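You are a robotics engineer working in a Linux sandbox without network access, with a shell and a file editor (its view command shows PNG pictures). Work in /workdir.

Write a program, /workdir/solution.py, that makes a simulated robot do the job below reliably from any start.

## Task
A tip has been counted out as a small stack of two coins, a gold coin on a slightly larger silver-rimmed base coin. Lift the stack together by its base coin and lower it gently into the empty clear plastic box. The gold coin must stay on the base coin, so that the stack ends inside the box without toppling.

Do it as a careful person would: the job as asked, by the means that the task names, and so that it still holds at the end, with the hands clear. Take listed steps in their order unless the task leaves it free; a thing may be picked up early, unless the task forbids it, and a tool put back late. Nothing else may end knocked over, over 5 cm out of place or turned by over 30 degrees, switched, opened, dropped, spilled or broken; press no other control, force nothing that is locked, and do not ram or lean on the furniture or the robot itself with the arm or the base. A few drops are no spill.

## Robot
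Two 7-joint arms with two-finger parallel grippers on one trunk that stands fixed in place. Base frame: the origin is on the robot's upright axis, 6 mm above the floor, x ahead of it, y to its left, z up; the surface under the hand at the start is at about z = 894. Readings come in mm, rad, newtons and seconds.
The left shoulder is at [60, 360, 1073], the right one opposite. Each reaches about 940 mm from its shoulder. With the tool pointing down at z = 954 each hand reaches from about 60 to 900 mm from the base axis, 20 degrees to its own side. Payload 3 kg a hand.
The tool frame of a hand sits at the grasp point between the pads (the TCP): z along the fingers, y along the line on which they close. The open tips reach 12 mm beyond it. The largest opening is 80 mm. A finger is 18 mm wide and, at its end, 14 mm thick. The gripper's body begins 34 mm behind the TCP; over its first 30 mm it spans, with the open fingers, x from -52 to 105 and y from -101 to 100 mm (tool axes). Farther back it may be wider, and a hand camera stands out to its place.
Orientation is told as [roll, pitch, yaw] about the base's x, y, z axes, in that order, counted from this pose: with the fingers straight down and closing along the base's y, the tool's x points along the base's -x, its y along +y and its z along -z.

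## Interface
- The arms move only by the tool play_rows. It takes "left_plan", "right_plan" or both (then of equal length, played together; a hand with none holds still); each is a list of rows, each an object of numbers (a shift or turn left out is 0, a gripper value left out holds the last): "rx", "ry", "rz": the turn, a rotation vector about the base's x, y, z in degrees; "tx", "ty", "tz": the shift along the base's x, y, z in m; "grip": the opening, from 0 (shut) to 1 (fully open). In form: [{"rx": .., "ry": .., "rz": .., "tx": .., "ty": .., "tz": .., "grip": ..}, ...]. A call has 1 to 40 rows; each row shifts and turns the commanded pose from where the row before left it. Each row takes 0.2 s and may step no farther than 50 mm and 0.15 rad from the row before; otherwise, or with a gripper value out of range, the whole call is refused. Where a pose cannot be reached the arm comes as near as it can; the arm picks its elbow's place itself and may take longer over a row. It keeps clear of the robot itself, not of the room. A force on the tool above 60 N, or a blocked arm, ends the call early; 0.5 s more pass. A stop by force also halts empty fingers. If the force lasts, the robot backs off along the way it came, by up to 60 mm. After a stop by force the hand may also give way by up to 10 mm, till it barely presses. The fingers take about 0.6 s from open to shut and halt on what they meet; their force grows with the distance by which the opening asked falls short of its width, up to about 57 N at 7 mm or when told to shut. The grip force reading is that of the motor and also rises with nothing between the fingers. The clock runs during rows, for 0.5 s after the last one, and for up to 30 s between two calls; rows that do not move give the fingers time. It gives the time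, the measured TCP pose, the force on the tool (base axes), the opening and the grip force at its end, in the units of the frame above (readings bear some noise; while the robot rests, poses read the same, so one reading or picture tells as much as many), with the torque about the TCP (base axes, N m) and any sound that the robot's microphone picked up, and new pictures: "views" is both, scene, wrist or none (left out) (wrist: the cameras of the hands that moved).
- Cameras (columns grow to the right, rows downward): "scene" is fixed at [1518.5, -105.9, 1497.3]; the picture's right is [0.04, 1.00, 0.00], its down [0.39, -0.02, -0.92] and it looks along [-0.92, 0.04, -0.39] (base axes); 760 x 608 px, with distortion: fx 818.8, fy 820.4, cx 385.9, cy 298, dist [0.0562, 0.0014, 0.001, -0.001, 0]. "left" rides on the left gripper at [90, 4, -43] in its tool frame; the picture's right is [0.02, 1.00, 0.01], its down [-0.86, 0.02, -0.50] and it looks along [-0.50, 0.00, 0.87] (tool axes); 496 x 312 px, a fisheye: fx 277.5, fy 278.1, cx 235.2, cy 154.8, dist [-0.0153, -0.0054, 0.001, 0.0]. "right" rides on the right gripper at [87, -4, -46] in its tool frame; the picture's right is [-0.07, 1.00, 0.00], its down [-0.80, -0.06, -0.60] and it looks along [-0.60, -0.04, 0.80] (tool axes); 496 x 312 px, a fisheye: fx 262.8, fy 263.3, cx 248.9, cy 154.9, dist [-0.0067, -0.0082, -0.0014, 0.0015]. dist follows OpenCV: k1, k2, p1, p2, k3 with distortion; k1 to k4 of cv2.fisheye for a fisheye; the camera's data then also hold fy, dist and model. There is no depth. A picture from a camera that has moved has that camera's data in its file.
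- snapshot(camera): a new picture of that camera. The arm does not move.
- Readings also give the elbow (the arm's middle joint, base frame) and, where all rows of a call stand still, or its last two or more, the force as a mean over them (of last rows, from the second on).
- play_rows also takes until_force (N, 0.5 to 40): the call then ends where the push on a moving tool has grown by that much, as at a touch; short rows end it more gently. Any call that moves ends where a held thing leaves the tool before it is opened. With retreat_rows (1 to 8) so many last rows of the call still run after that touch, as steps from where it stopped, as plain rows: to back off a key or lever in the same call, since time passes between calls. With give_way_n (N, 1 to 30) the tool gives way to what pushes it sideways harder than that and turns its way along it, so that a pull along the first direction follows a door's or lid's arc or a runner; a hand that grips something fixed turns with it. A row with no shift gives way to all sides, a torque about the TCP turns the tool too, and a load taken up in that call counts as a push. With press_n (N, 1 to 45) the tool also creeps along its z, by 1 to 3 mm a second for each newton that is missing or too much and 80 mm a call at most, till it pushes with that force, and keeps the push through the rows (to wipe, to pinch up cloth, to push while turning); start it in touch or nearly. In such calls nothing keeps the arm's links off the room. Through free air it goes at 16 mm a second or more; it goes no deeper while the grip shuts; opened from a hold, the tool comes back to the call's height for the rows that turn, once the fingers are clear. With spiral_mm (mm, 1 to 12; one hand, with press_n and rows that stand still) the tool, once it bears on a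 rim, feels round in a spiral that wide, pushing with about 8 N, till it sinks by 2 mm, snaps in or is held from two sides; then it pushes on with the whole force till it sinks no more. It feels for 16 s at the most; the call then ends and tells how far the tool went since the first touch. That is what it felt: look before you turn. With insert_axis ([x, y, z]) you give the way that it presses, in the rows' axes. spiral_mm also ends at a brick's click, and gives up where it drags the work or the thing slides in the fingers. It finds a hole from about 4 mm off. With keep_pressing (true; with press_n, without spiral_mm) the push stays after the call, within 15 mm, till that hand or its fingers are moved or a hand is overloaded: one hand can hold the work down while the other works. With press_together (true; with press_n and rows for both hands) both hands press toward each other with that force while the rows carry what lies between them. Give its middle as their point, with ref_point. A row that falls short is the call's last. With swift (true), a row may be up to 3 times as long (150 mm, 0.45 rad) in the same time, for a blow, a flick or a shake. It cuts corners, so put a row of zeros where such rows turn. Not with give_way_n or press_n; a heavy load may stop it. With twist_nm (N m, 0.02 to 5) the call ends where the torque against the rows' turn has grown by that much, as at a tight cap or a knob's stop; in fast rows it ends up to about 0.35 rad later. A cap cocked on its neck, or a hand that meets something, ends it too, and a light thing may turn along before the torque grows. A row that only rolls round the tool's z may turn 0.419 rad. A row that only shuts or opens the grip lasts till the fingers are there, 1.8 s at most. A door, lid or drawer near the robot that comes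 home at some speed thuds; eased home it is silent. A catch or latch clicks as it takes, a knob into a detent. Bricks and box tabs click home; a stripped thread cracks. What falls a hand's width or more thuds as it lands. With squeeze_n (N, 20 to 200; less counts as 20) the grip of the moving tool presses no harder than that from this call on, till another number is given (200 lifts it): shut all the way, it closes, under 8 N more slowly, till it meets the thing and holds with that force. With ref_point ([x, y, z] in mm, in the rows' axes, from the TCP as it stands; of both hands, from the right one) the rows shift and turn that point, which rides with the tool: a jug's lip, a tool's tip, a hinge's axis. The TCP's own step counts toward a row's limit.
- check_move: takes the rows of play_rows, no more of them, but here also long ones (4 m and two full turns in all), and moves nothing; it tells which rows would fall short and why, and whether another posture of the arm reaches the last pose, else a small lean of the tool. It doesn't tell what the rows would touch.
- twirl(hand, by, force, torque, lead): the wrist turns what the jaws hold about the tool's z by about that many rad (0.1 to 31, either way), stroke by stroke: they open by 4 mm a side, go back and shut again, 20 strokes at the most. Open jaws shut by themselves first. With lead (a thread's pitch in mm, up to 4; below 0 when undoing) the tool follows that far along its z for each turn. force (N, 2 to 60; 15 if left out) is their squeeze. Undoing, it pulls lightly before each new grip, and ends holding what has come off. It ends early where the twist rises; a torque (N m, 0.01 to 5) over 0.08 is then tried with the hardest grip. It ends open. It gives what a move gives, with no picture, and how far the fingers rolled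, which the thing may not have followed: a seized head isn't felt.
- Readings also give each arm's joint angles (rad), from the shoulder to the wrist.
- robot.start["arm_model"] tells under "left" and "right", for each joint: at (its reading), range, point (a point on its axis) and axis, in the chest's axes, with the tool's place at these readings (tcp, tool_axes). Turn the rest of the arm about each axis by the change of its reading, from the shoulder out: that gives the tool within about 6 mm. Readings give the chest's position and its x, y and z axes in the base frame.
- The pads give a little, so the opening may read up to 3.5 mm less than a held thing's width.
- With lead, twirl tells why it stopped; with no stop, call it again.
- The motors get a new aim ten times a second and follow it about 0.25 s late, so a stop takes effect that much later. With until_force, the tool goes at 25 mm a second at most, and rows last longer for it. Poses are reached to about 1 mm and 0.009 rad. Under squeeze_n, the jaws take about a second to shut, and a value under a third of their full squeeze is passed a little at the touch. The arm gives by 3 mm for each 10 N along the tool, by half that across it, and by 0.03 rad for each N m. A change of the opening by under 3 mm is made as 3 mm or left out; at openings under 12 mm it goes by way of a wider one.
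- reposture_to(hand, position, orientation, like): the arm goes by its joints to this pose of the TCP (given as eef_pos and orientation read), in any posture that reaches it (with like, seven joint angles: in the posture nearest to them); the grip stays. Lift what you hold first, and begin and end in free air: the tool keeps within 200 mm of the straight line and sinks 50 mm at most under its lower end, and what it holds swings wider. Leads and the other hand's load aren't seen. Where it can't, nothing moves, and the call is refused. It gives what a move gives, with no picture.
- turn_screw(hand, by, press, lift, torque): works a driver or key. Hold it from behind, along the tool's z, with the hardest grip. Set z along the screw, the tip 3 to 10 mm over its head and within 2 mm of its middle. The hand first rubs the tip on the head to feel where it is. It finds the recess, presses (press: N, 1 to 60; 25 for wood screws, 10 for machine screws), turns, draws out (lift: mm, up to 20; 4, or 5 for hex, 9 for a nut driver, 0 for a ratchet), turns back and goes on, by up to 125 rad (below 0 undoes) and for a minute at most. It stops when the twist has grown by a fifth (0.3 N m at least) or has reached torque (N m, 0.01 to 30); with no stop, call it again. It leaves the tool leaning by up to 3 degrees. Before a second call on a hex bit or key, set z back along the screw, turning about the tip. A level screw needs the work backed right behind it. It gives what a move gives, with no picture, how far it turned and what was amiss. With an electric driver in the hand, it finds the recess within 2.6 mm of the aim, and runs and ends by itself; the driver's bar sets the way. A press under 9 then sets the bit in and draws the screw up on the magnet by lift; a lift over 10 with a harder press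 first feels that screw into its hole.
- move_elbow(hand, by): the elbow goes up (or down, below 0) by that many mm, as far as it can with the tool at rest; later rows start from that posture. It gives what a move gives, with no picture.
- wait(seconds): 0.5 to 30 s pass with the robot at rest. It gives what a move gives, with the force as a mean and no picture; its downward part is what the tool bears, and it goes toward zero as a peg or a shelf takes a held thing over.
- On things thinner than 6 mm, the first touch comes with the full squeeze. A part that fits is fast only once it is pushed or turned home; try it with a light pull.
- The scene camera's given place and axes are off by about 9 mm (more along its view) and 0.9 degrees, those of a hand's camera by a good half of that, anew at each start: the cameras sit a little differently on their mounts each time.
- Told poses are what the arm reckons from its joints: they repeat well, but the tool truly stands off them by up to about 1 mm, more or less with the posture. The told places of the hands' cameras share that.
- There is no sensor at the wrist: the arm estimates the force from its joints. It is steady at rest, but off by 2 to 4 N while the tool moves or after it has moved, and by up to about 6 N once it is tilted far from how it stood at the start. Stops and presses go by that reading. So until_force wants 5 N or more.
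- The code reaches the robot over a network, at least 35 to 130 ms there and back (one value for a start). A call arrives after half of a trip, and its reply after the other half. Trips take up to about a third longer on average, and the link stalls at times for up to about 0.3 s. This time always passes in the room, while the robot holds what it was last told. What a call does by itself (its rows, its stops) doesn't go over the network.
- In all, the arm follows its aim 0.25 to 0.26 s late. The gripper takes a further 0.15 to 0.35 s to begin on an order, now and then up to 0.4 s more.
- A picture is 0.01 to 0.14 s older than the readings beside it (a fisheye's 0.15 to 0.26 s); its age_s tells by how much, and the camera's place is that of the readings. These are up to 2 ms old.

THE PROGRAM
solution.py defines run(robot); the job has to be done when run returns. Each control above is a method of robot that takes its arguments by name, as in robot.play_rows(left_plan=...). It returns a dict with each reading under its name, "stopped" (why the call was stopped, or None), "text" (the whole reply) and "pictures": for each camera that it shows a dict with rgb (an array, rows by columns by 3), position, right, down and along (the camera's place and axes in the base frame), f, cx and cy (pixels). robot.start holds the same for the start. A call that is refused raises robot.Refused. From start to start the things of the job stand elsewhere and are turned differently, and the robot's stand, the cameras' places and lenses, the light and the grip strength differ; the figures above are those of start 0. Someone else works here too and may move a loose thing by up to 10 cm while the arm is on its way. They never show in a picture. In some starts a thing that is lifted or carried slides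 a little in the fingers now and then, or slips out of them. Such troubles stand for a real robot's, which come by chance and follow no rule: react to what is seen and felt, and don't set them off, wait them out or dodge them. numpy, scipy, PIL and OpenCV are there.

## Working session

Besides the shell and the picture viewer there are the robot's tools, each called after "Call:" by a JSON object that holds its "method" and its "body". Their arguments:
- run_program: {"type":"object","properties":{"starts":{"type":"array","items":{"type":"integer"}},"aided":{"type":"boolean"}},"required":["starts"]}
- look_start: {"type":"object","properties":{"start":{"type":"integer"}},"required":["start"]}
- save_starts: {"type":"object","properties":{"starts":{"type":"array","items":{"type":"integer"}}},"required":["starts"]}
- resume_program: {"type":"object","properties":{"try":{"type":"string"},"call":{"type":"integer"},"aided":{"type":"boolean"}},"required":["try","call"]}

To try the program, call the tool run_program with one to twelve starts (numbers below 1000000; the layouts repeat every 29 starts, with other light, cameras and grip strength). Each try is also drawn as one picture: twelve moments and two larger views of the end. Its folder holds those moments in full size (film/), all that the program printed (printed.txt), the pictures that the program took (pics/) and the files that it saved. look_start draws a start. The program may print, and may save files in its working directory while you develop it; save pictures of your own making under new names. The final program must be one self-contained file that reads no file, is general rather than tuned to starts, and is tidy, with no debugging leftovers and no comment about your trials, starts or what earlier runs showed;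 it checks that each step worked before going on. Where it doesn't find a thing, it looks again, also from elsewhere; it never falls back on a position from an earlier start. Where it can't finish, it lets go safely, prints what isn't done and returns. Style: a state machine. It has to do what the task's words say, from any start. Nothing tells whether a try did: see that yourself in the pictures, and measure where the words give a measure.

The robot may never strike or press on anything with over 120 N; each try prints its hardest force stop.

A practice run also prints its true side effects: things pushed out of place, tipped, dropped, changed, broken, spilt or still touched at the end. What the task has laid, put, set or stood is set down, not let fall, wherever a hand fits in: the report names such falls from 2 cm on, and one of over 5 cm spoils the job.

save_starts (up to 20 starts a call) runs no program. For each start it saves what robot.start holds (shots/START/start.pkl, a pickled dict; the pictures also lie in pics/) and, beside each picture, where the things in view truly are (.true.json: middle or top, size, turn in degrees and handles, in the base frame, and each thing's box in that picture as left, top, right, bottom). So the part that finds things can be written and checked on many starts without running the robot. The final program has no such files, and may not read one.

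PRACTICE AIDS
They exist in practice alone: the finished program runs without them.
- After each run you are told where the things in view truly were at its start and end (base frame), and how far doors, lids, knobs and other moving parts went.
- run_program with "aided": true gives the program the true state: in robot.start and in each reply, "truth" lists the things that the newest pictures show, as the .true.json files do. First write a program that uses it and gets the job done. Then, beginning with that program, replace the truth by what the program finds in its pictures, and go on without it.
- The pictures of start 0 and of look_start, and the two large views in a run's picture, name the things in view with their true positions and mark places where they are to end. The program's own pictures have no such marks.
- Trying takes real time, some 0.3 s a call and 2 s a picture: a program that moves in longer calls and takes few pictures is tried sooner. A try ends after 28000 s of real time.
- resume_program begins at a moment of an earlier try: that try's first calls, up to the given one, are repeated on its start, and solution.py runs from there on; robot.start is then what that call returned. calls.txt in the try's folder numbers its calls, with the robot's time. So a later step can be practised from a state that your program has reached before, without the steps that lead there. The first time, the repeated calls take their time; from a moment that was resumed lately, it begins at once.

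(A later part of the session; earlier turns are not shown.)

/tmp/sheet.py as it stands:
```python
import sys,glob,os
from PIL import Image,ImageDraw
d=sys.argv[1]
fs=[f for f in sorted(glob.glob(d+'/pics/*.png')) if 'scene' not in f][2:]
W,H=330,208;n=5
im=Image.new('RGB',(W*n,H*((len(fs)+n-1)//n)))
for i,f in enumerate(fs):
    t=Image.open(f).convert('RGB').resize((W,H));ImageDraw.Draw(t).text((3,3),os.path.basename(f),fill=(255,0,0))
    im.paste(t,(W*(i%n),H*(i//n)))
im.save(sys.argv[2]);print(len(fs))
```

View /tmp/c.png

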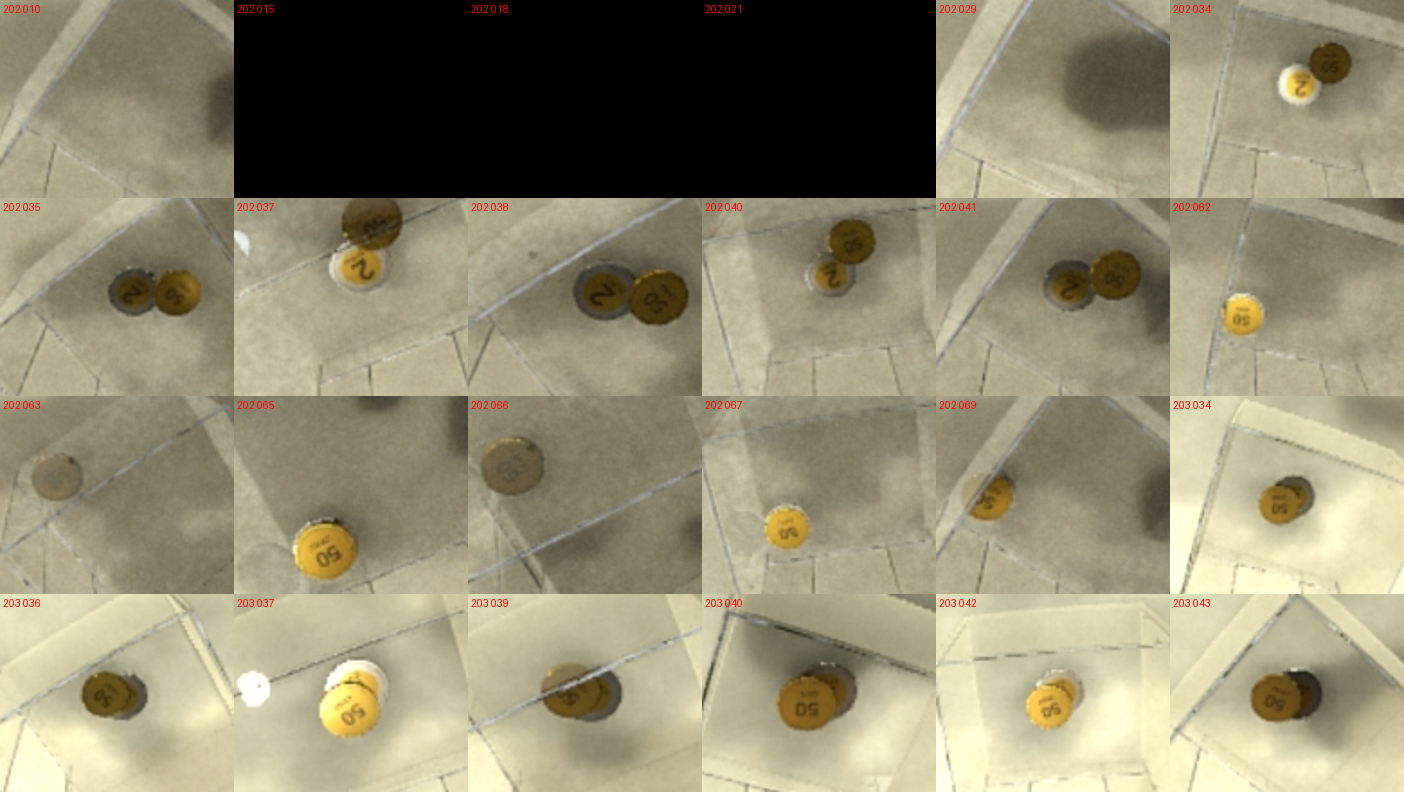

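View /workdir/runs/058_start202/film.png

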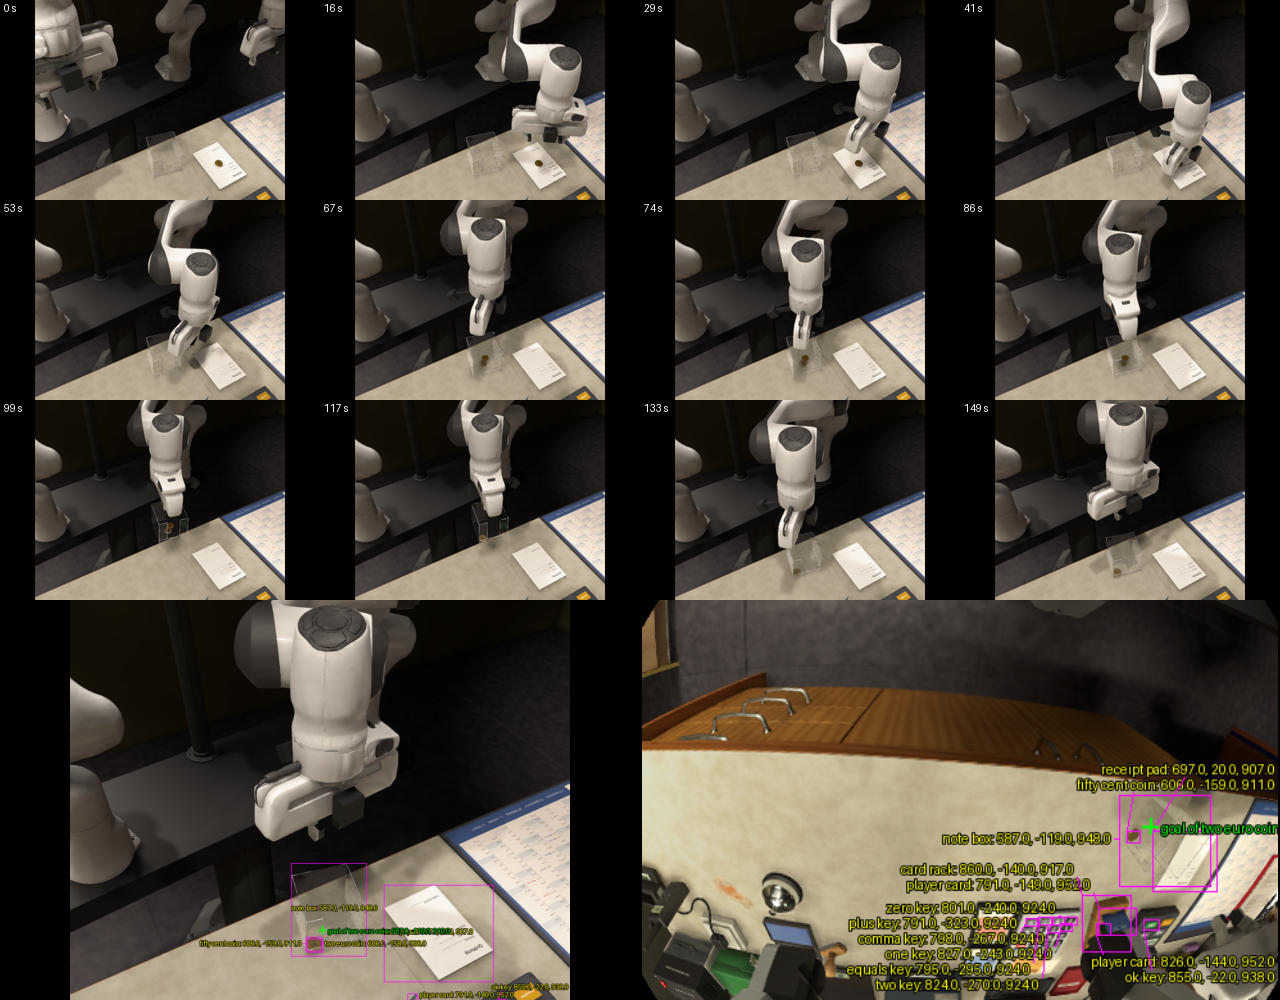

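Call:
{"method": "run_program", "body": {"starts": [189,178,206,207,208,209,210,211,212,213,214,215]}}

```text
start 189: the program ran to its end; ended at 87 s after 31 calls; force stops 0; side effects: none; picture: runs/059_start189/film.png
truly, at the start (base frame, mm): two euro coin middle [622.0, 108.0, 916.0], turned -85.0 degrees; note box middle [595.0, -53.0, 953.0], turned 39.0 degrees; fifty cent coin middle [622.0, 108.0, 918.0], turned -85.0 degrees; receipt pad middle [622.0, 108.0, 912.0], turned -85.0 degrees; pay out key middle [781.0, 146.0, 942.0], slid to -0.0 (shut 0.0, open 2.0); plus five key middle [819.0, 149.0, 942.0], slid to -0.0 (shut 0.0, open 2.0); ok key middle [785.0, 95.0, 942.0], slid to -0.0 (shut 0.0, open 2.0); comma key middle [758.0, -157.0, 928.0], slid to -0.0 (shut 0.0, open 2.0); zero key middle [751.0, -130.0, 928.0], slid to -0.0 (shut 0.0, open 2.0); equals key middle [765.0, -184.0, 928.0], slid to -0.0 (shut 0.0, open 2.0); plus key middle [772.0, -211.0, 928.0], slid to -0.0 (shut 0.0, open 2.0); plus ten key middle [823.0, 98.0, 942.0], slid to -0.0 (shut 0.0, open 2.0); two key middle [783.0, -151.0, 928.0], slid to -0.0 (shut 0.0, open 2.0); one key middle [777.0, -124.0, 928.0], slid to -0.0 (shut 0.0, open 2.0); three key middle [790.0, -178.0, 928.0], slid to -0.0 (shut 0.0, open 2.0); minus key middle [797.0, -205.0, 928.0], slid to -0.0 (shut 0.0, open 2.0)
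truly, at the end (base frame, mm): two euro coin middle [595.0, -53.0, 913.0], turned -86.0 degrees; note box middle [595.0, -53.0, 953.0], turned 39.0 degrees; fifty cent coin middle [596.0, -53.0, 915.0], turned -86.0 degrees; zero key middle [751.0, -130.0, 928.0], slid to -0.0 (shut 0.0, open 2.0); receipt pad middle [622.0, 108.0, 912.0], turned -85.0 degrees; player card middle [802.0, -4.0, 957.0], turned -94.0 degrees; comma key middle [758.0, -157.0, 928.0], slid to -0.0 (shut 0.0, open 2.0); one key middle [777.0, -124.0, 928.0], slid to -0.0 (shut 0.0, open 2.0); two key middle [783.0, -151.0, 928.0], slid to -0.0 (shut 0.0, open 2.0); equals key middle [765.0, -184.0, 928.0], slid to -0.0 (shut 0.0, open 2.0); four key middle [802.0, -117.0, 928.0], slid to -0.0 (shut 0.0, open 2.0); player card middle [837.0, -6.0, 957.0], turned -94.0 degrees; ok key middle [785.0, 95.0, 942.0], slid to -0.0 (shut 0.0, open 2.0); three key middle [790.0, -178.0, 928.0], slid to -0.0 (shut 0.0, open 2.0); five key middle [809.0, -145.0, 928.0], slid to -0.0 (shut 0.0, open 2.0); plus key middle [772.0, -211.0, 928.0], slid to -0.0 (shut 0.0, open 2.0)
truly, parts that move: pay out key slides from 0 (shut) to 2 (open) mm: -0 at the start, -0 to -0 on the way, -0 at the end; plus five key slides from 0 (shut) to 2 (open) mm: -0 at the start, -0 to -0 on the way, -0 at the end; ok key slides from 0 (shut) to 2 (open) mm: -0 at the start, -0 to -0 on the way, -0 at the end; comma key slides from 0 (shut) to 2 (open) mm: -0 at the start, -0 to -0 on the way, -0 at the end; zero key slides from 0 (shut) to 2 (open) mm: -0 at the start, -0 to -0 on the way, -0 at the end; equals key slides from 0 (shut) to 2 (open) mm: -0 at the start, -0 to -0 on the way, -0 at the end; plus key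 slides from 0 (shut) to 2 (open) mm: -0 at the start, -0 to -0 on the way, -0 at the end; plus ten key slides from 0 (shut) to 2 (open) mm: -0 at the start, -0 to -0 on the way, -0 at the end
Done: the coins lie stacked in the box.

start 178: the program ran to its end; ended at 108 s after 40 calls; force stops 0; side effects: none; picture: runs/059_start178/film.png
truly, at the start (base frame, mm): two euro coin middle [674.0, 13.0, 912.0], turned -95.0 degrees; note box middle [548.0, -162.0, 948.0], turned 179.0 degrees; fifty cent coin middle [674.0, 13.0, 914.0], turned -95.0 degrees; receipt pad middle [674.0, 13.0, 907.0], turned -95.0 degrees; pay out key middle [838.0, 25.0, 938.0], slid to -0.0 (shut 0.0, open 2.0); ok key middle [834.0, -26.0, 938.0], slid to -0.0 (shut 0.0, open 2.0); plus five key middle [876.0, 22.0, 938.0], slid to -0.0 (shut 0.0, open 2.0); plus ten key middle [872.0, -30.0, 938.0], slid to -0.0 (shut 0.0, open 2.0); player card middle [807.0, -141.0, 952.0], turned -95.0 degrees; player card middle [843.0, -144.0, 952.0], turned -95.0 degrees; card terminal middle [904.0, -6.0, 932.0], turned -95.0 degrees; equals key middle [787.0, -288.0, 924.0], slid to -0.0 (shut 0.0, open 2.0); plus key middle [784.0, -315.0, 924.0], slid to -0.0 (shut 0.0, open 2.0); comma key middle [790.0, -260.0, 924.0], slid to -0.0 (shut 0.0, open 2.0); zero key middle [792.0, -232.0, 924.0], slid to -0.0 (shut 0.0, open 2.0); player card middle [879.0, -147.0, 952.0], turned -95.0 degrees
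truly, at the end (base frame, mm): two euro coin middle [549.0, -162.0, 909.0], turned -96.0 degrees; note box middle [548.0, -163.0, 948.0], turned 179.0 degrees; fifty cent coin middle [540.0, -163.0, 911.0], turned -98.0 degrees; receipt pad middle [674.0, 13.0, 907.0], turned -95.0 degrees; player card middle [807.0, -141.0, 952.0], turned -95.0 degrees; zero key middle [792.0, -232.0, 924.0], slid to -0.0 (shut 0.0, open 2.0); comma key middle [790.0, -260.0, 924.0], slid to -0.0 (shut 0.0, open 2.0); equals key middle [787.0, -288.0, 924.0], slid to -0.0 (shut 0.0, open 2.0); player card middle [843.0, -144.0, 952.0], turned -95.0 degrees; one key middle [818.0, -234.0, 924.0], slid to -0.0 (shut 0.0, open 2.0); plus key middle [784.0, -315.0, 924.0], slid to -0.0 (shut 0.0, open 2.0); two key middle [815.0, -262.0, 924.0], slid to -0.0 (shut 0.0, open 2.0); three key middle [813.0, -290.0, 924.0], slid to -0.0 (shut 0.0, open 2.0); minus key middle [810.0, -318.0, 924.0], slid to -0.0 (shut 0.0, open 2.0); four key middle [844.0, -237.0, 924.0], slid to -0.0 (shut 0.0, open 2.0); ok key middle [834.0, -26.0, 938.0], slid to -0.0 (shut 0.0, open 2.0)
truly, parts that move: pay out key slides from 0 (shut) to 2 (open) mm: -0 at the start, -0 to -0 on the way, -0 at the end; ok key slides from 0 (shut) to 2 (open) mm: -0 at the start, -0 to -0 on the way, -0 at the end; plus five key slides from 0 (shut) to 2 (open) mm: -0 at the start, -0 to -0 on the way, -0 at the end; plus ten key slides from 0 (shut) to 2 (open) mm: -0 at the start, -0 to -0 on the way, -0 at the end; equals key slides from 0 (shut) to 2 (open) mm: -0 at the start, -0 to -0 on the way, -0 at the end; plus key slides from 0 (shut) to 2 (open) mm: -0 at the start, -0 to -0 on the way, -0 at the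 end; comma key slides from 0 (shut) to 2 (open) mm: -0 at the start, -0 to -0 on the way, -0 at the end; zero key slides from 0 (shut) to 2 (open) mm: -0 at the start, -0 to -0 on the way, -0 at the end
Done: the coins lie stacked in the box.

start 206: the program ran to its end; ended at 79 s after 30 calls; force stops 0; side effects: none; picture: runs/059_start206/film.png
truly, at the start (base frame, mm): two euro coin middle [639.0, 101.0, 901.0], turned -85.0 degrees; note box middle [541.0, -61.0, 938.0], turned 29.0 degrees; plus key middle [780.0, -196.0, 913.0], slid to -0.0 (shut 0.0, open 2.0); equals key middle [781.0, -168.0, 913.0], slid to -0.0 (shut 0.0, open 2.0); minus key middle [805.0, -198.0, 913.0], slid to -0.0 (shut 0.0, open 2.0); comma key middle [783.0, -140.0, 913.0], slid to -0.0 (shut 0.0, open 2.0); three key middle [807.0, -170.0, 913.0], slid to -0.0 (shut 0.0, open 2.0); zero key middle [784.0, -112.0, 913.0], slid to -0.0 (shut 0.0, open 2.0); two key middle [809.0, -142.0, 913.0], slid to -0.0 (shut 0.0, open 2.0); times key middle [831.0, -199.0, 913.0], slid to -0.0 (shut 0.0, open 2.0); six key middle [833.0, -171.0, 913.0], slid to -0.0 (shut 0.0, open 2.0); one key middle [810.0, -114.0, 913.0], slid to -0.0 (shut 0.0, open 2.0); five key middle [835.0, -143.0, 913.0], slid to -0.0 (shut 0.0, open 2.0); clear key middle [857.0, -201.0, 913.0], slid to -0.0 (shut 0.0, open 2.0); nine key middle [859.0, -173.0, 913.0], slid to -0.0 (shut 0.0, open 2.0); four key middle [836.0, -115.0, 913.0], slid to -0.0 (shut 0.0, open 2.0)
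truly, at the end (base frame, mm): two euro coin middle [542.0, -61.0, 898.0], turned -85.0 degrees; note box middle [541.0, -61.0, 938.0], turned 29.0 degrees; fifty cent coin middle [542.0, -61.0, 900.0], turned -85.0 degrees; receipt pad middle [640.0, 101.0, 897.0], turned -85.0 degrees; zero key middle [784.0, -112.0, 913.0], slid to -0.0 (shut 0.0, open 2.0); comma key middle [783.0, -140.0, 913.0], slid to -0.0 (shut 0.0, open 2.0); player card middle [820.0, -11.0, 941.0], turned -85.0 degrees; equals key middle [781.0, -168.0, 913.0], slid to -0.0 (shut 0.0, open 2.0); plus key middle [780.0, -196.0, 913.0], slid to -0.0 (shut 0.0, open 2.0); one key middle [810.0, -114.0, 913.0], slid to -0.0 (shut 0.0, open 2.0); two key middle [809.0, -142.0, 913.0], slid to -0.0 (shut 0.0, open 2.0); three key middle [807.0, -170.0, 913.0], slid to -0.0 (shut 0.0, open 2.0); ok key middle [803.0, 90.0, 927.0], slid to -0.0 (shut 0.0, open 2.0); minus key middle [805.0, -198.0, 913.0], slid to -0.0 (shut 0.0, open 2.0); four key middle [836.0, -115.0, 913.0], slid to -0.0 (shut 0.0, open 2.0); player card middle [856.0, -8.0, 941.0], turned -85.0 degrees
truly, parts that move: plus key slides from 0 (shut) to 2 (open) mm: -0 at the start, -0 to -0 on the way, -0 at the end; equals key slides from 0 (shut) to 2 (open) mm: -0 at the start, -0 to -0 on the way, -0 at the end; minus key slides from 0 (shut) to 2 (open) mm: -0 at the start, -0 to -0 on the way, -0 at the end; comma key slides from 0 (shut) to 2 (open) mm: -0 at the start, -0 to -0 on the way, -0 at the end; three key slides from 0 (shut) to 2 (open) mm: -0 at the start, -0 to -0 on the way, -0 at the end; zero key slides from 0 (shut) to 2 (open) mm: -0 at the start, -0 to -0 on the way, -0 at the end; two key slides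 from 0 (shut) to 2 (open) mm: -0 at the start, -0 to -0 on the way, -0 at the end; times key slides from 0 (shut) to 2 (open) mm: -0 at the start, -0 to -0 on the way, -0 at the end
Done: the coins lie stacked in the box.

start 207: the program ran to its end; ended at 83 s after 32 calls; force stops 0; side effects: none; picture: runs/059_start207/film.png
truly, at the start (base frame, mm): two euro coin middle [674.0, 13.0, 912.0], turned -95.0 degrees; note box middle [548.0, -162.0, 948.0], turned 179.0 degrees; plus key middle [784.0, -315.0, 924.0], slid to -0.0 (shut 0.0, open 2.0); equals key middle [787.0, -288.0, 924.0], slid to -0.0 (shut 0.0, open 2.0); comma key middle [790.0, -260.0, 924.0], slid to -0.0 (shut 0.0, open 2.0); minus key middle [810.0, -318.0, 924.0], slid to -0.0 (shut 0.0, open 2.0); three key middle [813.0, -290.0, 924.0], slid to -0.0 (shut 0.0, open 2.0); zero key middle [792.0, -232.0, 924.0], slid to -0.0 (shut 0.0, open 2.0); two key middle [815.0, -262.0, 924.0], slid to -0.0 (shut 0.0, open 2.0); ten euro banknote middle [806.0, -398.0, 909.0], its own corners [[741.0, -428.0, 909.0], [868.0, -435.0, 909.0], [871.0, -369.0, 909.0], [745.0, -361.0, 909.0]], 100% lying open; times key middle [836.0, -320.0, 924.0], slid to -0.0 (shut 0.0, open 2.0); one key middle [818.0, -234.0, 924.0], slid to -0.0 (shut 0.0, open 2.0); six key middle [839.0, -292.0, 924.0], slid to -0.0 (shut 0.0, open 2.0); fifty cent coin middle [674.0, 13.0, 914.0], turned -95.0 degrees; five key middle [841.0, -264.0, 924.0], slid to -0.0 (shut 0.0, open 2.0); player card middle [807.0, -141.0, 952.0], turned -95.0 degrees
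truly, at the end (base frame, mm): two euro coin middle [531.0, -237.0, 909.0], turned -94.0 degrees; note box middle [531.0, -236.0, 948.0], turned 179.0 degrees; fifty cent coin middle [531.0, -237.0, 911.0], turned -94.0 degrees; comma key middle [790.0, -260.0, 924.0], slid to -0.0 (shut 0.0, open 2.0); zero key middle [792.0, -232.0, 924.0], slid to -0.0 (shut 0.0, open 2.0); equals key middle [787.0, -288.0, 924.0], slid to -0.0 (shut 0.0, open 2.0); plus key middle [784.0, -315.0, 924.0], slid to -0.0 (shut 0.0, open 2.0); player card middle [807.0, -141.0, 952.0], turned -95.0 degrees; two key middle [815.0, -262.0, 924.0], slid to -0.0 (shut 0.0, open 2.0); one key middle [818.0, -234.0, 924.0], slid to -0.0 (shut 0.0, open 2.0); three key middle [813.0, -290.0, 924.0], slid to -0.0 (shut 0.0, open 2.0); minus key middle [810.0, -318.0, 924.0], slid to -0.0 (shut 0.0, open 2.0); receipt pad middle [673.0, 14.0, 907.0], turned -95.0 degrees; player card middle [843.0, -144.0, 952.0], turned -95.0 degrees; five key middle [841.0, -264.0, 924.0], slid to -0.0 (shut 0.0, open 2.0); four key middle [844.0, -237.0, 924.0], slid to -0.0 (shut 0.0, open 2.0)
truly, parts that move: plus key slides from 0 (shut) to 2 (open) mm: -0 at the start, -0 to -0 on the way, -0 at the end; equals key slides from 0 (shut) to 2 (open) mm: -0 at the start, -0 to -0 on the way, -0 at the end; comma key slides from 0 (shut) to 2 (open) mm: -0 at the start, -0 to -0 on the way, -0 at the end; minus key slides from 0 (shut) to 2 (open) mm: -0 at the start, -0 to -0 on the way, -0 at the end; three key slides from 0 (shut) to 2 (open) mm: -0 at the start, -0 to -0 on the way, -0 at the end; zero key slides from 0 (shut) to 2 (open) mm: -0 at the start, -0 to -0 on the way, -0 at the end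; two key slides from 0 (shut) to 2 (open) mm: -0 at the start, -0 to -0 on the way, -0 at the end; times key slides from 0 (shut) to 2 (open) mm: -0 at the start, -0 to -0 on the way, -0 at the end
Done: the coins lie stacked in the box.

start 208: the program ran to its end; ended at 80 s after 30 calls; force stops 0; side effects: none; picture: runs/059_start208/film.png
truly, at the start (base frame, mm): two euro coin middle [669.0, 120.0, 911.0], turned -86.0 degrees; note box middle [662.0, -38.0, 948.0], turned 3.0 degrees; fifty cent coin middle [669.0, 120.0, 914.0], turned -86.0 degrees; receipt pad middle [669.0, 120.0, 907.0], turned -86.0 degrees; pay out key middle [829.0, 156.0, 938.0], slid to -0.0 (shut 0.0, open 2.0); ok key middle [832.0, 104.0, 938.0], slid to -0.0 (shut 0.0, open 2.0); plus five key middle [867.0, 159.0, 938.0], slid to -0.0 (shut 0.0, open 2.0); plus ten key middle [870.0, 107.0, 938.0], slid to -0.0 (shut 0.0, open 2.0); plus key middle [782.0, -183.0, 924.0], slid to -0.0 (shut 0.0, open 2.0)
truly, at the end (base frame, mm): two euro coin middle [663.0, -38.0, 908.0], turned -86.0 degrees; note box middle [662.0, -38.0, 948.0], turned 3.0 degrees; fifty cent coin middle [663.0, -38.0, 911.0], turned -86.0 degrees; player card middle [823.0, -12.0, 952.0], turned -86.0 degrees; zero key middle [776.0, -99.0, 924.0], slid to -0.0 (shut 0.0, open 2.0); comma key middle [778.0, -127.0, 924.0], slid to -0.0 (shut 0.0, open 2.0); one key middle [802.0, -97.0, 924.0], slid to -0.0 (shut 0.0, open 2.0); equals key middle [780.0, -155.0, 924.0], slid to -0.0 (shut 0.0, open 2.0); two key middle [804.0, -125.0, 924.0], slid to -0.0 (shut 0.0, open 2.0); player card middle [859.0, -10.0, 952.0], turned -86.0 degrees; four key middle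 [828.0, -95.0, 924.0], slid to -0.0 (shut 0.0, open 2.0); receipt pad middle [670.0, 120.0, 907.0], turned -86.0 degrees; three key middle [806.0, -153.0, 924.0], slid to -0.0 (shut 0.0, open 2.0); plus key middle [782.0, -183.0, 924.0], slid to -0.0 (shut 0.0, open 2.0); five key middle [830.0, -123.0, 924.0], slid to -0.0 (shut 0.0, open 2.0); seven key middle [854.0, -94.0, 924.0], slid to -0.0 (shut 0.0, open 2.0)
truly, parts that move: pay out key slides from 0 (shut) to 2 (open) mm: -0 at the start, -0 to -0 on the way, -0 at the end; ok key slides from 0 (shut) to 2 (open) mm: -0 at the start, -0 to -0 on the way, -0 at the end; plus five key slides from 0 (shut) to 2 (open) mm: -0 at the start, -0 to -0 on the way, -0 at the end; plus ten key slides from 0 (shut) to 2 (open) mm: -0 at the start, -0 to -0 on the way, -0 at the end; plus key slides from 0 (shut) to 2 (open) mm: -0 at the start, -0 to -0 on the way, -0 at the end; zero key slides from 0 (shut) to 2 (open) mm: -0 at the start, -0 to -0 on the way, -0 at the end; one key slides from 0 (shut) to 2 (open) mm: -0 at the start, -0 to -0 on the way, -0 at the end; four key slides from 0 (shut) to 2 (open) mm: -0 at the start, -0 to -0 on the way, -0 at the end
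Done: the coins lie stacked in the box.

start 209: the program ran to its end; ended at 83 s after 32 calls; force stops 0; side effects: none; picture: runs/059_start209/film.png
truly, at the start (base frame, mm): two euro coin middle [640.0, 45.0, 912.0], turned -92.0 degrees; note box middle [585.0, -132.0, 949.0], turned -160.0 degrees; fifty cent coin middle [640.0, 45.0, 915.0], turned -92.0 degrees; receipt pad middle [640.0, 45.0, 908.0], turned -92.0 degrees; plus key middle [771.0, -274.0, 925.0], slid to -0.0 (shut 0.0, open 2.0); equals key middle [774.0, -246.0, 925.0], slid to -0.0 (shut 0.0, open 2.0); pay out key middle [802.0, 66.0, 939.0], slid to -0.0 (shut 0.0, open 2.0); comma key middle [777.0, -218.0, 925.0], slid to -0.0 (shut 0.0, open 2.0); minus key middle [797.0, -276.0, 925.0], slid to -0.0 (shut 0.0, open 2.0); zero key middle [780.0, -190.0, 925.0], slid to -0.0 (shut 0.0, open 2.0); three key middle [800.0, -248.0, 925.0], slid to -0.0 (shut 0.0, open 2.0); two key middle [803.0, -220.0, 925.0], slid to -0.0 (shut 0.0, open 2.0); ok key middle [801.0, 14.0, 939.0], slid to -0.0 (shut 0.0, open 2.0); plus five key middle [840.0, 65.0, 939.0], slid to -0.0 (shut 0.0, open 2.0); ten euro banknote middle [793.0, -359.0, 910.0], its own corners [[729.0, -392.0, 909.0], [856.0, -393.0, 909.0], [856.0, -326.0, 909.0], [730.0, -325.0, 909.0]], 100% lying open; player card middle [788.0, -107.0, 953.0], turned -94.0 degrees
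truly, at the end (base frame, mm): two euro coin middle [520.0, -167.0, 909.0], turned -92.0 degrees; note box middle [522.0, -168.0, 949.0], turned -160.0 degrees; fifty cent coin middle [520.0, -167.0, 912.0], turned -92.0 degrees; player card middle [788.0, -107.0, 953.0], turned -94.0 degrees; receipt pad middle [640.0, 45.0, 908.0], turned -92.0 degrees; zero key middle [780.0, -190.0, 925.0], slid to -0.0 (shut 0.0, open 2.0); comma key middle [777.0, -218.0, 925.0], slid to -0.0 (shut 0.0, open 2.0); equals key middle [774.0, -246.0, 925.0], slid to -0.0 (shut 0.0, open 2.0); plus key middle [771.0, -274.0, 925.0], slid to -0.0 (shut 0.0, open 2.0); one key middle [805.0, -193.0, 925.0], slid to -0.0 (shut 0.0, open 2.0); two key middle [803.0, -220.0, 925.0], slid to -0.0 (shut 0.0, open 2.0); player card middle [824.0, -109.0, 953.0], turned -94.0 degrees; three key middle [800.0, -248.0, 925.0], slid to -0.0 (shut 0.0, open 2.0); minus key middle [797.0, -276.0, 925.0], slid to -0.0 (shut 0.0, open 2.0); four key middle [831.0, -195.0, 925.0], slid to -0.0 (shut 0.0, open 2.0); five key middle [828.0, -223.0, 925.0], slid to -0.0 (shut 0.0, open 2.0)
truly, parts that move: plus key slides from 0 (shut) to 2 (open) mm: -0 at the start, -0 to -0 on the way, -0 at the end; equals key slides from 0 (shut) to 2 (open) mm: -0 at the start, -0 to -0 on the way, -0 at the end; pay out key slides from 0 (shut) to 2 (open) mm: -0 at the start, -0 to -0 on the way, -0 at the end; comma key slides from 0 (shut) to 2 (open) mm: -0 at the start, -0 to -0 on the way, -0 at the end; minus key slides from 0 (shut) to 2 (open) mm: -0 at the start, -0 to -0 on the way, -0 at the end; zero key slides from 0 (shut) to 2 (open) mm: -0 at the start, -0 to -0 on the way, -0 at the end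; three key slides from 0 (shut) to 2 (open) mm: -0 at the start, -0 to -0 on the way, -0 at the end; two key slides from 0 (shut) to 2 (open) mm: -0 at the start, -0 to -0 on the way, -0 at the end
Done: the coins lie stacked in the box.

start 210: the program ran to its end; ended at 81 s after 30 calls; force stops 0; side effects: none; picture: runs/059_start210/film.png
truly, at the start (base frame, mm): two euro coin middle [628.0, 136.0, 910.0], turned -87.0 degrees; note box middle [675.0, 9.0, 947.0], turned 101.0 degrees; fifty cent coin middle [628.0, 136.0, 912.0], turned -87.0 degrees; player card middle [781.0, 2.0, 951.0], turned -87.0 degrees; receipt pad middle [628.0, 136.0, 906.0], turned -87.0 degrees; zero key middle [775.0, -104.0, 922.0], slid to -0.0 (shut 0.0, open 2.0); comma key middle [777.0, -132.0, 922.0], slid to -0.0 (shut 0.0, open 2.0); equals key middle [778.0, -160.0, 922.0], slid to -0.0 (shut 0.0, open 2.0); plus key middle [780.0, -188.0, 922.0], slid to -0.0 (shut 0.0, open 2.0); one key middle [801.0, -103.0, 922.0], slid to -0.0 (shut 0.0, open 2.0); two key middle [803.0, -131.0, 922.0], slid to -0.0 (shut 0.0, open 2.0); three key middle [804.0, -158.0, 922.0], slid to -0.0 (shut 0.0, open 2.0)
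truly, at the end (base frame, mm): two euro coin middle [676.0, 10.0, 907.0], turned -87.0 degrees; note box middle [675.0, 9.0, 947.0], turned 101.0 degrees; player card middle [781.0, 2.0, 951.0], turned -87.0 degrees; fifty cent coin middle [676.0, 10.0, 909.0], turned -87.0 degrees; player card middle [817.0, 5.0, 951.0], turned -87.0 degrees; ok key middle [791.0, 119.0, 936.0], slid to -0.0 (shut 0.0, open 2.0); player card middle [853.0, 7.0, 951.0], turned -87.0 degrees; zero key middle [775.0, -104.0, 922.0], slid to -0.0 (shut 0.0, open 2.0); receipt pad middle [628.0, 136.0, 906.0], turned -87.0 degrees; one key middle [801.0, -103.0, 922.0], slid to -0.0 (shut 0.0, open 2.0); plus ten key middle [829.0, 121.0, 936.0], slid to -0.0 (shut 0.0, open 2.0); comma key middle [777.0, -132.0, 922.0], slid to -0.0 (shut 0.0, open 2.0); pay out key middle [788.0, 171.0, 936.0], slid to -0.0 (shut 0.0, open 2.0); card rack middle [851.0, 7.0, 916.0], turned -87.0 degrees; player card middle [889.0, 9.0, 951.0], turned -87.0 degrees; four key middle [827.0, -101.0, 922.0], slid to -0.0 (shut 0.0, open 2.0)
truly, parts that move: zero key slides from 0 (shut) to 2 (open) mm: -0 at the start, -0 to -0 on the way, -0 at the end; comma key slides from 0 (shut) to 2 (open) mm: -0 at the start, -0 to -0 on the way, -0 at the end; equals key slides from 0 (shut) to 2 (open) mm: -0 at the start, -0 to -0 on the way, -0 at the end; plus key slides from 0 (shut) to 2 (open) mm: -0 at the start, -0 to -0 on the way, -0 at the end; one key slides from 0 (shut) to 2 (open) mm: -0 at the start, -0 to -0 on the way, -0 at the end; two key slides from 0 (shut) to 2 (open) mm: -0 at the start, -0 to -0 on the way, -0 at the end; three key slides from 0 (shut) to 2 (open) mm: -0 at the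 start, -0 to -0 on the way, -0 at the end; pay out key slides from 0 (shut) to 2 (open) mm: -0 at the start, -0 to -0 on the way, -0 at the end
Done: the coins lie stacked in the box.

start 211: the program ran to its end; ended at 78 s after 30 calls; force stops 0; side effects: none; picture: runs/059_start211/film.png
truly, at the start (base frame, mm): two euro coin middle [649.0, -11.0, 910.0], turned -96.0 degrees; note box middle [548.0, -184.0, 947.0], turned 99.0 degrees; plus key middle [748.0, -355.0, 922.0], slid to -0.0 (shut 0.0, open 2.0); equals key middle [751.0, -327.0, 922.0], slid to -0.0 (shut 0.0, open 2.0); comma key middle [753.0, -299.0, 922.0], slid to -0.0 (shut 0.0, open 2.0); player card middle [746.0, -180.0, 950.0], turned -93.0 degrees; zero key middle [756.0, -272.0, 922.0], slid to -0.0 (shut 0.0, open 2.0); minus key middle [774.0, -358.0, 922.0], slid to -0.0 (shut 0.0, open 2.0); three key middle [776.0, -330.0, 922.0], slid to -0.0 (shut 0.0, open 2.0); two key middle [779.0, -302.0, 922.0], slid to -0.0 (shut 0.0, open 2.0); one key middle [782.0, -274.0, 922.0], slid to -0.0 (shut 0.0, open 2.0); fifty cent coin middle [649.0, -11.0, 912.0], turned -96.0 degrees; player card middle [782.0, -181.0, 950.0], turned -93.0 degrees; times key middle [799.0, -360.0, 922.0], slid to -0.0 (shut 0.0, open 2.0); six key middle [802.0, -333.0, 922.0], slid to -0.0 (shut 0.0, open 2.0); receipt pad middle [649.0, -11.0, 906.0], turned -96.0 degrees
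truly, at the end (base frame, mm): two euro coin middle [548.0, -184.0, 907.0], turned -107.0 degrees; note box middle [548.0, -184.0, 947.0], turned 99.0 degrees; fifty cent coin middle [548.0, -184.0, 909.0], turned -111.0 degrees; player card middle [746.0, -180.0, 950.0], turned -93.0 degrees; player card middle [782.0, -181.0, 950.0], turned -93.0 degrees; receipt pad middle [650.0, -11.0, 906.0], turned -96.0 degrees; zero key middle [756.0, -272.0, 922.0], slid to -0.0 (shut 0.0, open 2.0); comma key middle [753.0, -299.0, 922.0], slid to -0.0 (shut 0.0, open 2.0); player card middle [818.0, -183.0, 950.0], turned -93.0 degrees; equals key middle [751.0, -327.0, 922.0], slid to -0.0 (shut 0.0, open 2.0); one key middle [782.0, -274.0, 922.0], slid to -0.0 (shut 0.0, open 2.0); two key middle [779.0, -302.0, 922.0], slid to -0.0 (shut 0.0, open 2.0); plus key middle [748.0, -355.0, 922.0], slid to -0.0 (shut 0.0, open 2.0); three key middle [776.0, -330.0, 922.0], slid to -0.0 (shut 0.0, open 2.0); card rack middle [816.0, -183.0, 916.0], turned -93.0 degrees; four key middle [808.0, -277.0, 922.0], slid to -0.0 (shut 0.0, open 2.0)
truly, parts that move: plus key slides from 0 (shut) to 2 (open) mm: -0 at the start, -0 to -0 on the way, -0 at the end; equals key slides from 0 (shut) to 2 (open) mm: -0 at the start, -0 to -0 on the way, -0 at the end; comma key slides from 0 (shut) to 2 (open) mm: -0 at the start, -0 to -0 on the way, -0 at the end; zero key slides from 0 (shut) to 2 (open) mm: -0 at the start, -0 to -0 on the way, -0 at the end; minus key slides from 0 (shut) to 2 (open) mm: -0 at the start, -0 to -0 on the way, -0 at the end; three key slides from 0 (shut) to 2 (open) mm: -0 at the start, -0 to -0 on the way, -0 at the end; two key slides from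 0 (shut) to 2 (open) mm: -0 at the start, -0 to -0 on the way, -0 at the end; one key slides from 0 (shut) to 2 (open) mm: -0 at the start, -0 to -0 on the way, -0 at the end
Done: the coins lie stacked in the box.

start 212: the program ran to its end; ended at 92 s after 33 calls; force stops 0; side effects: none; picture: runs/059_start212/film.png
truly, at the start (base frame, mm): two euro coin middle [672.0, 174.0, 914.0], turned -85.0 degrees; note box middle [672.0, 11.0, 951.0], turned -69.0 degrees; fifty cent coin middle [672.0, 174.0, 916.0], turned -85.0 degrees; receipt pad middle [672.0, 174.0, 910.0], turned -85.0 degrees; pay out key middle [831.0, 215.0, 941.0], slid to -0.0 (shut 0.0, open 2.0); ok key middle [836.0, 163.0, 941.0], slid to -0.0 (shut 0.0, open 2.0); plus five key middle [869.0, 218.0, 941.0], slid to -0.0 (shut 0.0, open 2.0)
truly, at the end (base frame, mm): two euro coin middle [672.0, 10.0, 911.0], turned -85.0 degrees; note box middle [672.0, 11.0, 951.0], turned -69.0 degrees; fifty cent coin middle [672.0, 10.0, 913.0], turned -85.0 degrees; player card middle [841.0, 61.0, 955.0], turned -83.0 degrees; zero key middle [827.0, -61.0, 927.0], slid to -0.0 (shut 0.0, open 2.0); receipt pad middle [670.0, 171.0, 910.0], turned -84.0 degrees; player card middle [876.0, 66.0, 955.0], turned -83.0 degrees; comma key middle [830.0, -89.0, 927.0], slid to -0.0 (shut 0.0, open 2.0); one key middle [853.0, -58.0, 927.0], slid to -0.0 (shut 0.0, open 2.0); equals key middle [832.0, -116.0, 927.0], slid to -0.0 (shut 0.0, open 2.0); two key middle [856.0, -86.0, 927.0], slid to -0.0 (shut 0.0, open 2.0); ok key middle [836.0, 163.0, 941.0], slid to -0.0 (shut 0.0, open 2.0); four key middle [879.0, -56.0, 927.0], slid to -0.0 (shut 0.0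, open 2.0); player card middle [912.0, 70.0, 955.0], turned -83.0 degrees; three key middle [858.0, -114.0, 927.0], slid to -0.0 (shut 0.0, open 2.0); plus key middle [835.0, -144.0, 927.0], slid to -0.0 (shut 0.0, open 2.0)
truly, parts that move: pay out key slides from 0 (shut) to 2 (open) mm: -0 at the start, -0 to -0 on the way, -0 at the end; ok key slides from 0 (shut) to 2 (open) mm: -0 at the start, -0 to -0 on the way, -0 at the end; plus five key slides from 0 (shut) to 2 (open) mm: -0 at the start, -0 to -0 on the way, -0 at the end; plus ten key slides from 0 (shut) to 2 (open) mm: -0 at the start, -0 to -0 on the way, -0 at the end; zero key slides from 0 (shut) to 2 (open) mm: -0 at the start, -0 to -0 on the way, -0 at the end; one key slides from 0 (shut) to 2 (open) mm: -0 at the start, -0 to -0 on the way, -0 at the end; comma key slides from 0 (shut) to 2 (open) mm: -0 at the start, -0 to -0 on the way, -0 at the end; equals key slides from 0 (shut) to 2 (open) mm: -0 at the start, -0 to -0 on the way, -0 at the end
Done: the coins lie stacked in the box.

start 213: the program ran to its end; ended at 85 s after 31 calls; force stops 0; side effects: none; picture: runs/059_start213/film.png
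truly, at the start (base frame, mm): two euro coin middle [651.0, 82.0, 903.0], turned -94.0 degrees; note box middle [526.0, -155.0, 940.0], turned -58.0 degrees; plus key middle [753.0, -248.0, 915.0], slid to -0.0 (shut 0.0, open 2.0); equals key middle [754.0, -220.0, 915.0], slid to -0.0 (shut 0.0, open 2.0); comma key middle [755.0, -192.0, 915.0], slid to -0.0 (shut 0.0, open 2.0); zero key middle [757.0, -164.0, 915.0], slid to -0.0 (shut 0.0, open 2.0); minus key middle [779.0, -249.0, 915.0], slid to -0.0 (shut 0.0, open 2.0); three key middle [780.0, -221.0, 915.0], slid to -0.0 (shut 0.0, open 2.0); two key middle [781.0, -193.0, 915.0], slid to -0.0 (shut 0.0, open 2.0); fifty cent coin middle [651.0, 82.0, 905.0], turned -94.0 degrees; one key middle [783.0, -165.0, 915.0], slid to -0.0 (shut 0.0, open 2.0); receipt pad middle [651.0, 82.0, 899.0], turned -94.0 degrees; player card middle [768.0, -69.0, 943.0], turned -95.0 degrees; times key middle [805.0, -251.0, 915.0], slid to -0.0 (shut 0.0, open 2.0); ten euro banknote middle [787.0, -328.0, 900.0], its own corners [[722.0, -359.0, 900.0], [849.0, -364.0, 900.0], [852.0, -298.0, 900.0], [725.0, -292.0, 900.0]], 100% lying open; six key middle [806.0, -223.0, 915.0], slid to -0.0 (shut 0.0, open 2.0)
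truly, at the end (base frame, mm): two euro coin middle [525.0, -156.0, 900.0], turned -95.0 degrees; note box middle [526.0, -155.0, 940.0], turned -58.0 degrees; fifty cent coin middle [524.0, -157.0, 902.0], turned -96.0 degrees; zero key middle [757.0, -164.0, 915.0], slid to -0.0 (shut 0.0, open 2.0); comma key middle [755.0, -192.0, 915.0], slid to -0.0 (shut 0.0, open 2.0); player card middle [768.0, -69.0, 943.0], turned -95.0 degrees; equals key middle [754.0, -220.0, 915.0], slid to -0.0 (shut 0.0, open 2.0); plus key middle [753.0, -248.0, 915.0], slid to -0.0 (shut 0.0, open 2.0); one key middle [783.0, -165.0, 915.0], slid to -0.0 (shut 0.0, open 2.0); two key middle [781.0, -193.0, 915.0], slid to -0.0 (shut 0.0, open 2.0); three key middle [780.0, -221.0, 915.0], slid to -0.0 (shut 0.0, open 2.0); player card middle [804.0, -73.0, 943.0], turned -95.0 degrees; minus key middle [779.0, -249.0, 915.0], slid to -0.0 (shut 0.0, open 2.0); receipt pad middle [651.0, 81.0, 899.0], turned -94.0 degrees; four key middle [809.0, -167.0, 915.0], slid to -0.0 (shut 0.0, open 2.0); five key middle [807.0, -195.0, 915.0], slid to -0.0 (shut 0.0, open 2.0)
truly, parts that move: plus key slides from 0 (shut) to 2 (open) mm: -0 at the start, -0 to -0 on the way, -0 at the end; equals key slides from 0 (shut) to 2 (open) mm: -0 at the start, -0 to -0 on the way, -0 at the end; comma key slides from 0 (shut) to 2 (open) mm: -0 at the start, -0 to -0 on the way, -0 at the end; zero key slides from 0 (shut) to 2 (open) mm: -0 at the start, -0 to -0 on the way, -0 at the end; minus key slides from 0 (shut) to 2 (open) mm: -0 at the start, -0 to -0 on the way, -0 at the end; three key slides from 0 (shut) to 2 (open) mm: -0 at the start, -0 to -0 on the way, -0 at the end; two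 key slides from 0 (shut) to 2 (open) mm: -0 at the start, -0 to -0 on the way, -0 at the end; one key slides from 0 (shut) to 2 (open) mm: -0 at the start, -0 to -0 on the way, -0 at the end
Done: the coins lie stacked in the box.

start 214: the program ran to its end; ended at 77 s after 30 calls; force stops 0; side effects: none; picture: runs/059_start214/film.png
truly, at the start (base frame, mm): two euro coin middle [636.0, 23.0, 906.0], turned -94.0 degrees; note box middle [516.0, -180.0, 943.0], turned -95.0 degrees; plus key middle [752.0, -303.0, 918.0], slid to -0.0 (shut 0.0, open 2.0); equals key middle [752.0, -275.0, 918.0], slid to -0.0 (shut 0.0, open 2.0); comma key middle [753.0, -247.0, 918.0], slid to -0.0 (shut 0.0, open 2.0); minus key middle [778.0, -303.0, 918.0], slid to -0.0 (shut 0.0, open 2.0); three key middle [778.0, -275.0, 918.0], slid to -0.0 (shut 0.0, open 2.0); zero key middle [753.0, -219.0, 918.0], slid to -0.0 (shut 0.0, open 2.0); ten euro banknote middle [775.0, -386.0, 903.0], its own corners [[710.0, -417.0, 903.0], [837.0, -422.0, 903.0], [840.0, -355.0, 903.0], [713.0, -350.0, 903.0]], 100% lying open; fifty cent coin middle [636.0, 23.0, 908.0], turned -94.0 degrees; two key middle [779.0, -247.0, 918.0], slid to -0.0 (shut 0.0, open 2.0); times key middle [804.0, -304.0, 918.0], slid to -0.0 (shut 0.0, open 2.0); receipt pad middle [636.0, 23.0, 902.0], turned -94.0 degrees; six key middle [804.0, -276.0, 918.0], slid to -0.0 (shut 0.0, open 2.0); one key middle [779.0, -219.0, 918.0], slid to -0.0 (shut 0.0, open 2.0); five key middle [805.0, -248.0, 918.0], slid to -0.0 (shut 0.0, open 2.0)
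truly, at the end (base frame, mm): two euro coin middle [516.0, -180.0, 903.0], turned -93.0 degrees; note box middle [516.0, -179.0, 943.0], turned -95.0 degrees; fifty cent coin middle [517.0, -180.0, 905.0], turned -93.0 degrees; player card middle [755.0, -107.0, 946.0], turned -99.0 degrees; zero key middle [753.0, -219.0, 918.0], slid to -0.0 (shut 0.0, open 2.0); comma key middle [753.0, -247.0, 918.0], slid to -0.0 (shut 0.0, open 2.0); receipt pad middle [638.0, 18.0, 902.0], turned -93.0 degrees; equals key middle [752.0, -275.0, 918.0], slid to -0.0 (shut 0.0, open 2.0); player card middle [790.0, -113.0, 946.0], turned -99.0 degrees; plus key middle [752.0, -303.0, 918.0], slid to -0.0 (shut 0.0, open 2.0); one key middle [779.0, -219.0, 918.0], slid to -0.0 (shut 0.0, open 2.0); two key middle [779.0, -247.0, 918.0], slid to -0.0 (shut 0.0, open 2.0); three key middle [778.0, -275.0, 918.0], slid to -0.0 (shut 0.0, open 2.0); minus key middle [778.0, -303.0, 918.0], slid to -0.0 (shut 0.0, open 2.0); four key middle [805.0, -220.0, 918.0], slid to -0.0 (shut 0.0, open 2.0); five key middle [805.0, -248.0, 918.0], slid to -0.0 (shut 0.0, open 2.0)
truly, parts that move: plus key slides from 0 (shut) to 2 (open) mm: -0 at the start, -0 to -0 on the way, -0 at the end; equals key slides from 0 (shut) to 2 (open) mm: -0 at the start, -0 to -0 on the way, -0 at the end; comma key slides from 0 (shut) to 2 (open) mm: -0 at the start, -0 to -0 on the way, -0 at the end; minus key slides from 0 (shut) to 2 (open) mm: -0 at the start, -0 to -0 on the way, -0 at the end; three key slides from 0 (shut) to 2 (open) mm: -0 at the start, -0 to -0 on the way, -0 at the end; zero key slides from 0 (shut) to 2 (open) mm: -0 at the start, -0 to -0 on the way, -0 at the end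; two key slides from 0 (shut) to 2 (open) mm: -0 at the start, -0 to -0 on the way, -0 at the end; times key slides from 0 (shut) to 2 (open) mm: -0 at the start, -0 to -0 on the way, -0 at the end
Done: the coins lie stacked in the box.

start 215: the program ran to its end; ended at 223 s after 82 calls; force stops 0; side effects: none; picture: runs/059_start215/film.png
truly, at the start (base frame, mm): two euro coin middle [665.0, -17.0, 914.0], turned -96.0 degrees; note box middle [571.0, -257.0, 951.0], turned -4.0 degrees; fifty cent coin middle [665.0, -17.0, 916.0], turned -96.0 degrees; receipt pad middle [665.0, -17.0, 910.0], turned -96.0 degrees; plus key middle [761.0, -361.0, 926.0], slid to -0.0 (shut 0.0, open 2.0)
truly, at the end (base frame, mm): two euro coin middle [571.0, -258.0, 911.0], turned -84.0 degrees; note box middle [571.0, -257.0, 951.0], turned -4.0 degrees; fifty cent coin middle [571.0, -258.0, 913.0], turned -83.0 degrees; zero key middle [770.0, -278.0, 926.0], slid to -0.0 (shut 0.0, open 2.0); comma key middle [767.0, -306.0, 926.0], slid to -0.0 (shut 0.0, open 2.0); equals key middle [764.0, -334.0, 926.0], slid to -0.0 (shut 0.0, open 2.0); player card middle [794.0, -174.0, 954.0], turned -96.0 degrees; plus key middle [761.0, -361.0, 926.0], slid to -0.0 (shut 0.0, open 2.0); one key middle [796.0, -281.0, 926.0], slid to -0.0 (shut 0.0, open 2.0); two key middle [793.0, -309.0, 926.0], slid to -0.0 (shut 0.0, open 2.0); three key middle [790.0, -336.0, 926.0], slid to -0.0 (shut 0.0, open 2.0); minus key middle [787.0, -364.0, 926.0], slid to -0.0 (shut 0.0, open 2.0); player card middle [830.0, -178.0, 954.0], turned -96.0 degrees; four key middle [822.0, -283.0, 926.0], slid to -0.0 (shut 0.0, open 2.0); five key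 middle [819.0, -311.0, 926.0], slid to -0.0 (shut 0.0, open 2.0); six key middle [816.0, -339.0, 926.0], slid to -0.0 (shut 0.0, open 2.0)
truly, parts that move: plus key slides from 0 (shut) to 2 (open) mm: -0 at the start, -0 to -0 on the way, -0 at the end; pay out key slides from 0 (shut) to 2 (open) mm: -0 at the start, -0 to -0 on the way, -0 at the end; ok key slides from 0 (shut) to 2 (open) mm: -0 at the start, -0 to -0 on the way, -0 at the end; plus five key slides from 0 (shut) to 2 (open) mm: -0 at the start, -0 to -0 on the way, -0 at the end; plus ten key slides from 0 (shut) to 2 (open) mm: -0 at the start, -0 to -0 on the way, -0 at the end; zero key slides from 0 (shut) to 2 (open) mm: -0 at the start, -0 to -0 on the way, -0 at the end; one key slides from 0 (shut) to 2 (open) mm: -0 at the start, -0 to -0 on the way, -0 at the end; comma key slides from 0 (shut) to 2 (open) mm: -0 at the start, -0 to -0 on the way, -0 at the end
Done: the coins lie stacked in the box.
```

```bash
cd /workdir && sed -i 's/W,H=330,208;n=5/W,H=198,125;n=8/' /tmp/sheet.py && python3 /tmp/sheet.py runs/059_start215 /tmp/s215.png && python3 /tmp/sheet.py runs/059_start178 /tmp/s178.png; cmp solution.py runs/059_start215/solution.py && echo same
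```

```text
45
25
same
```

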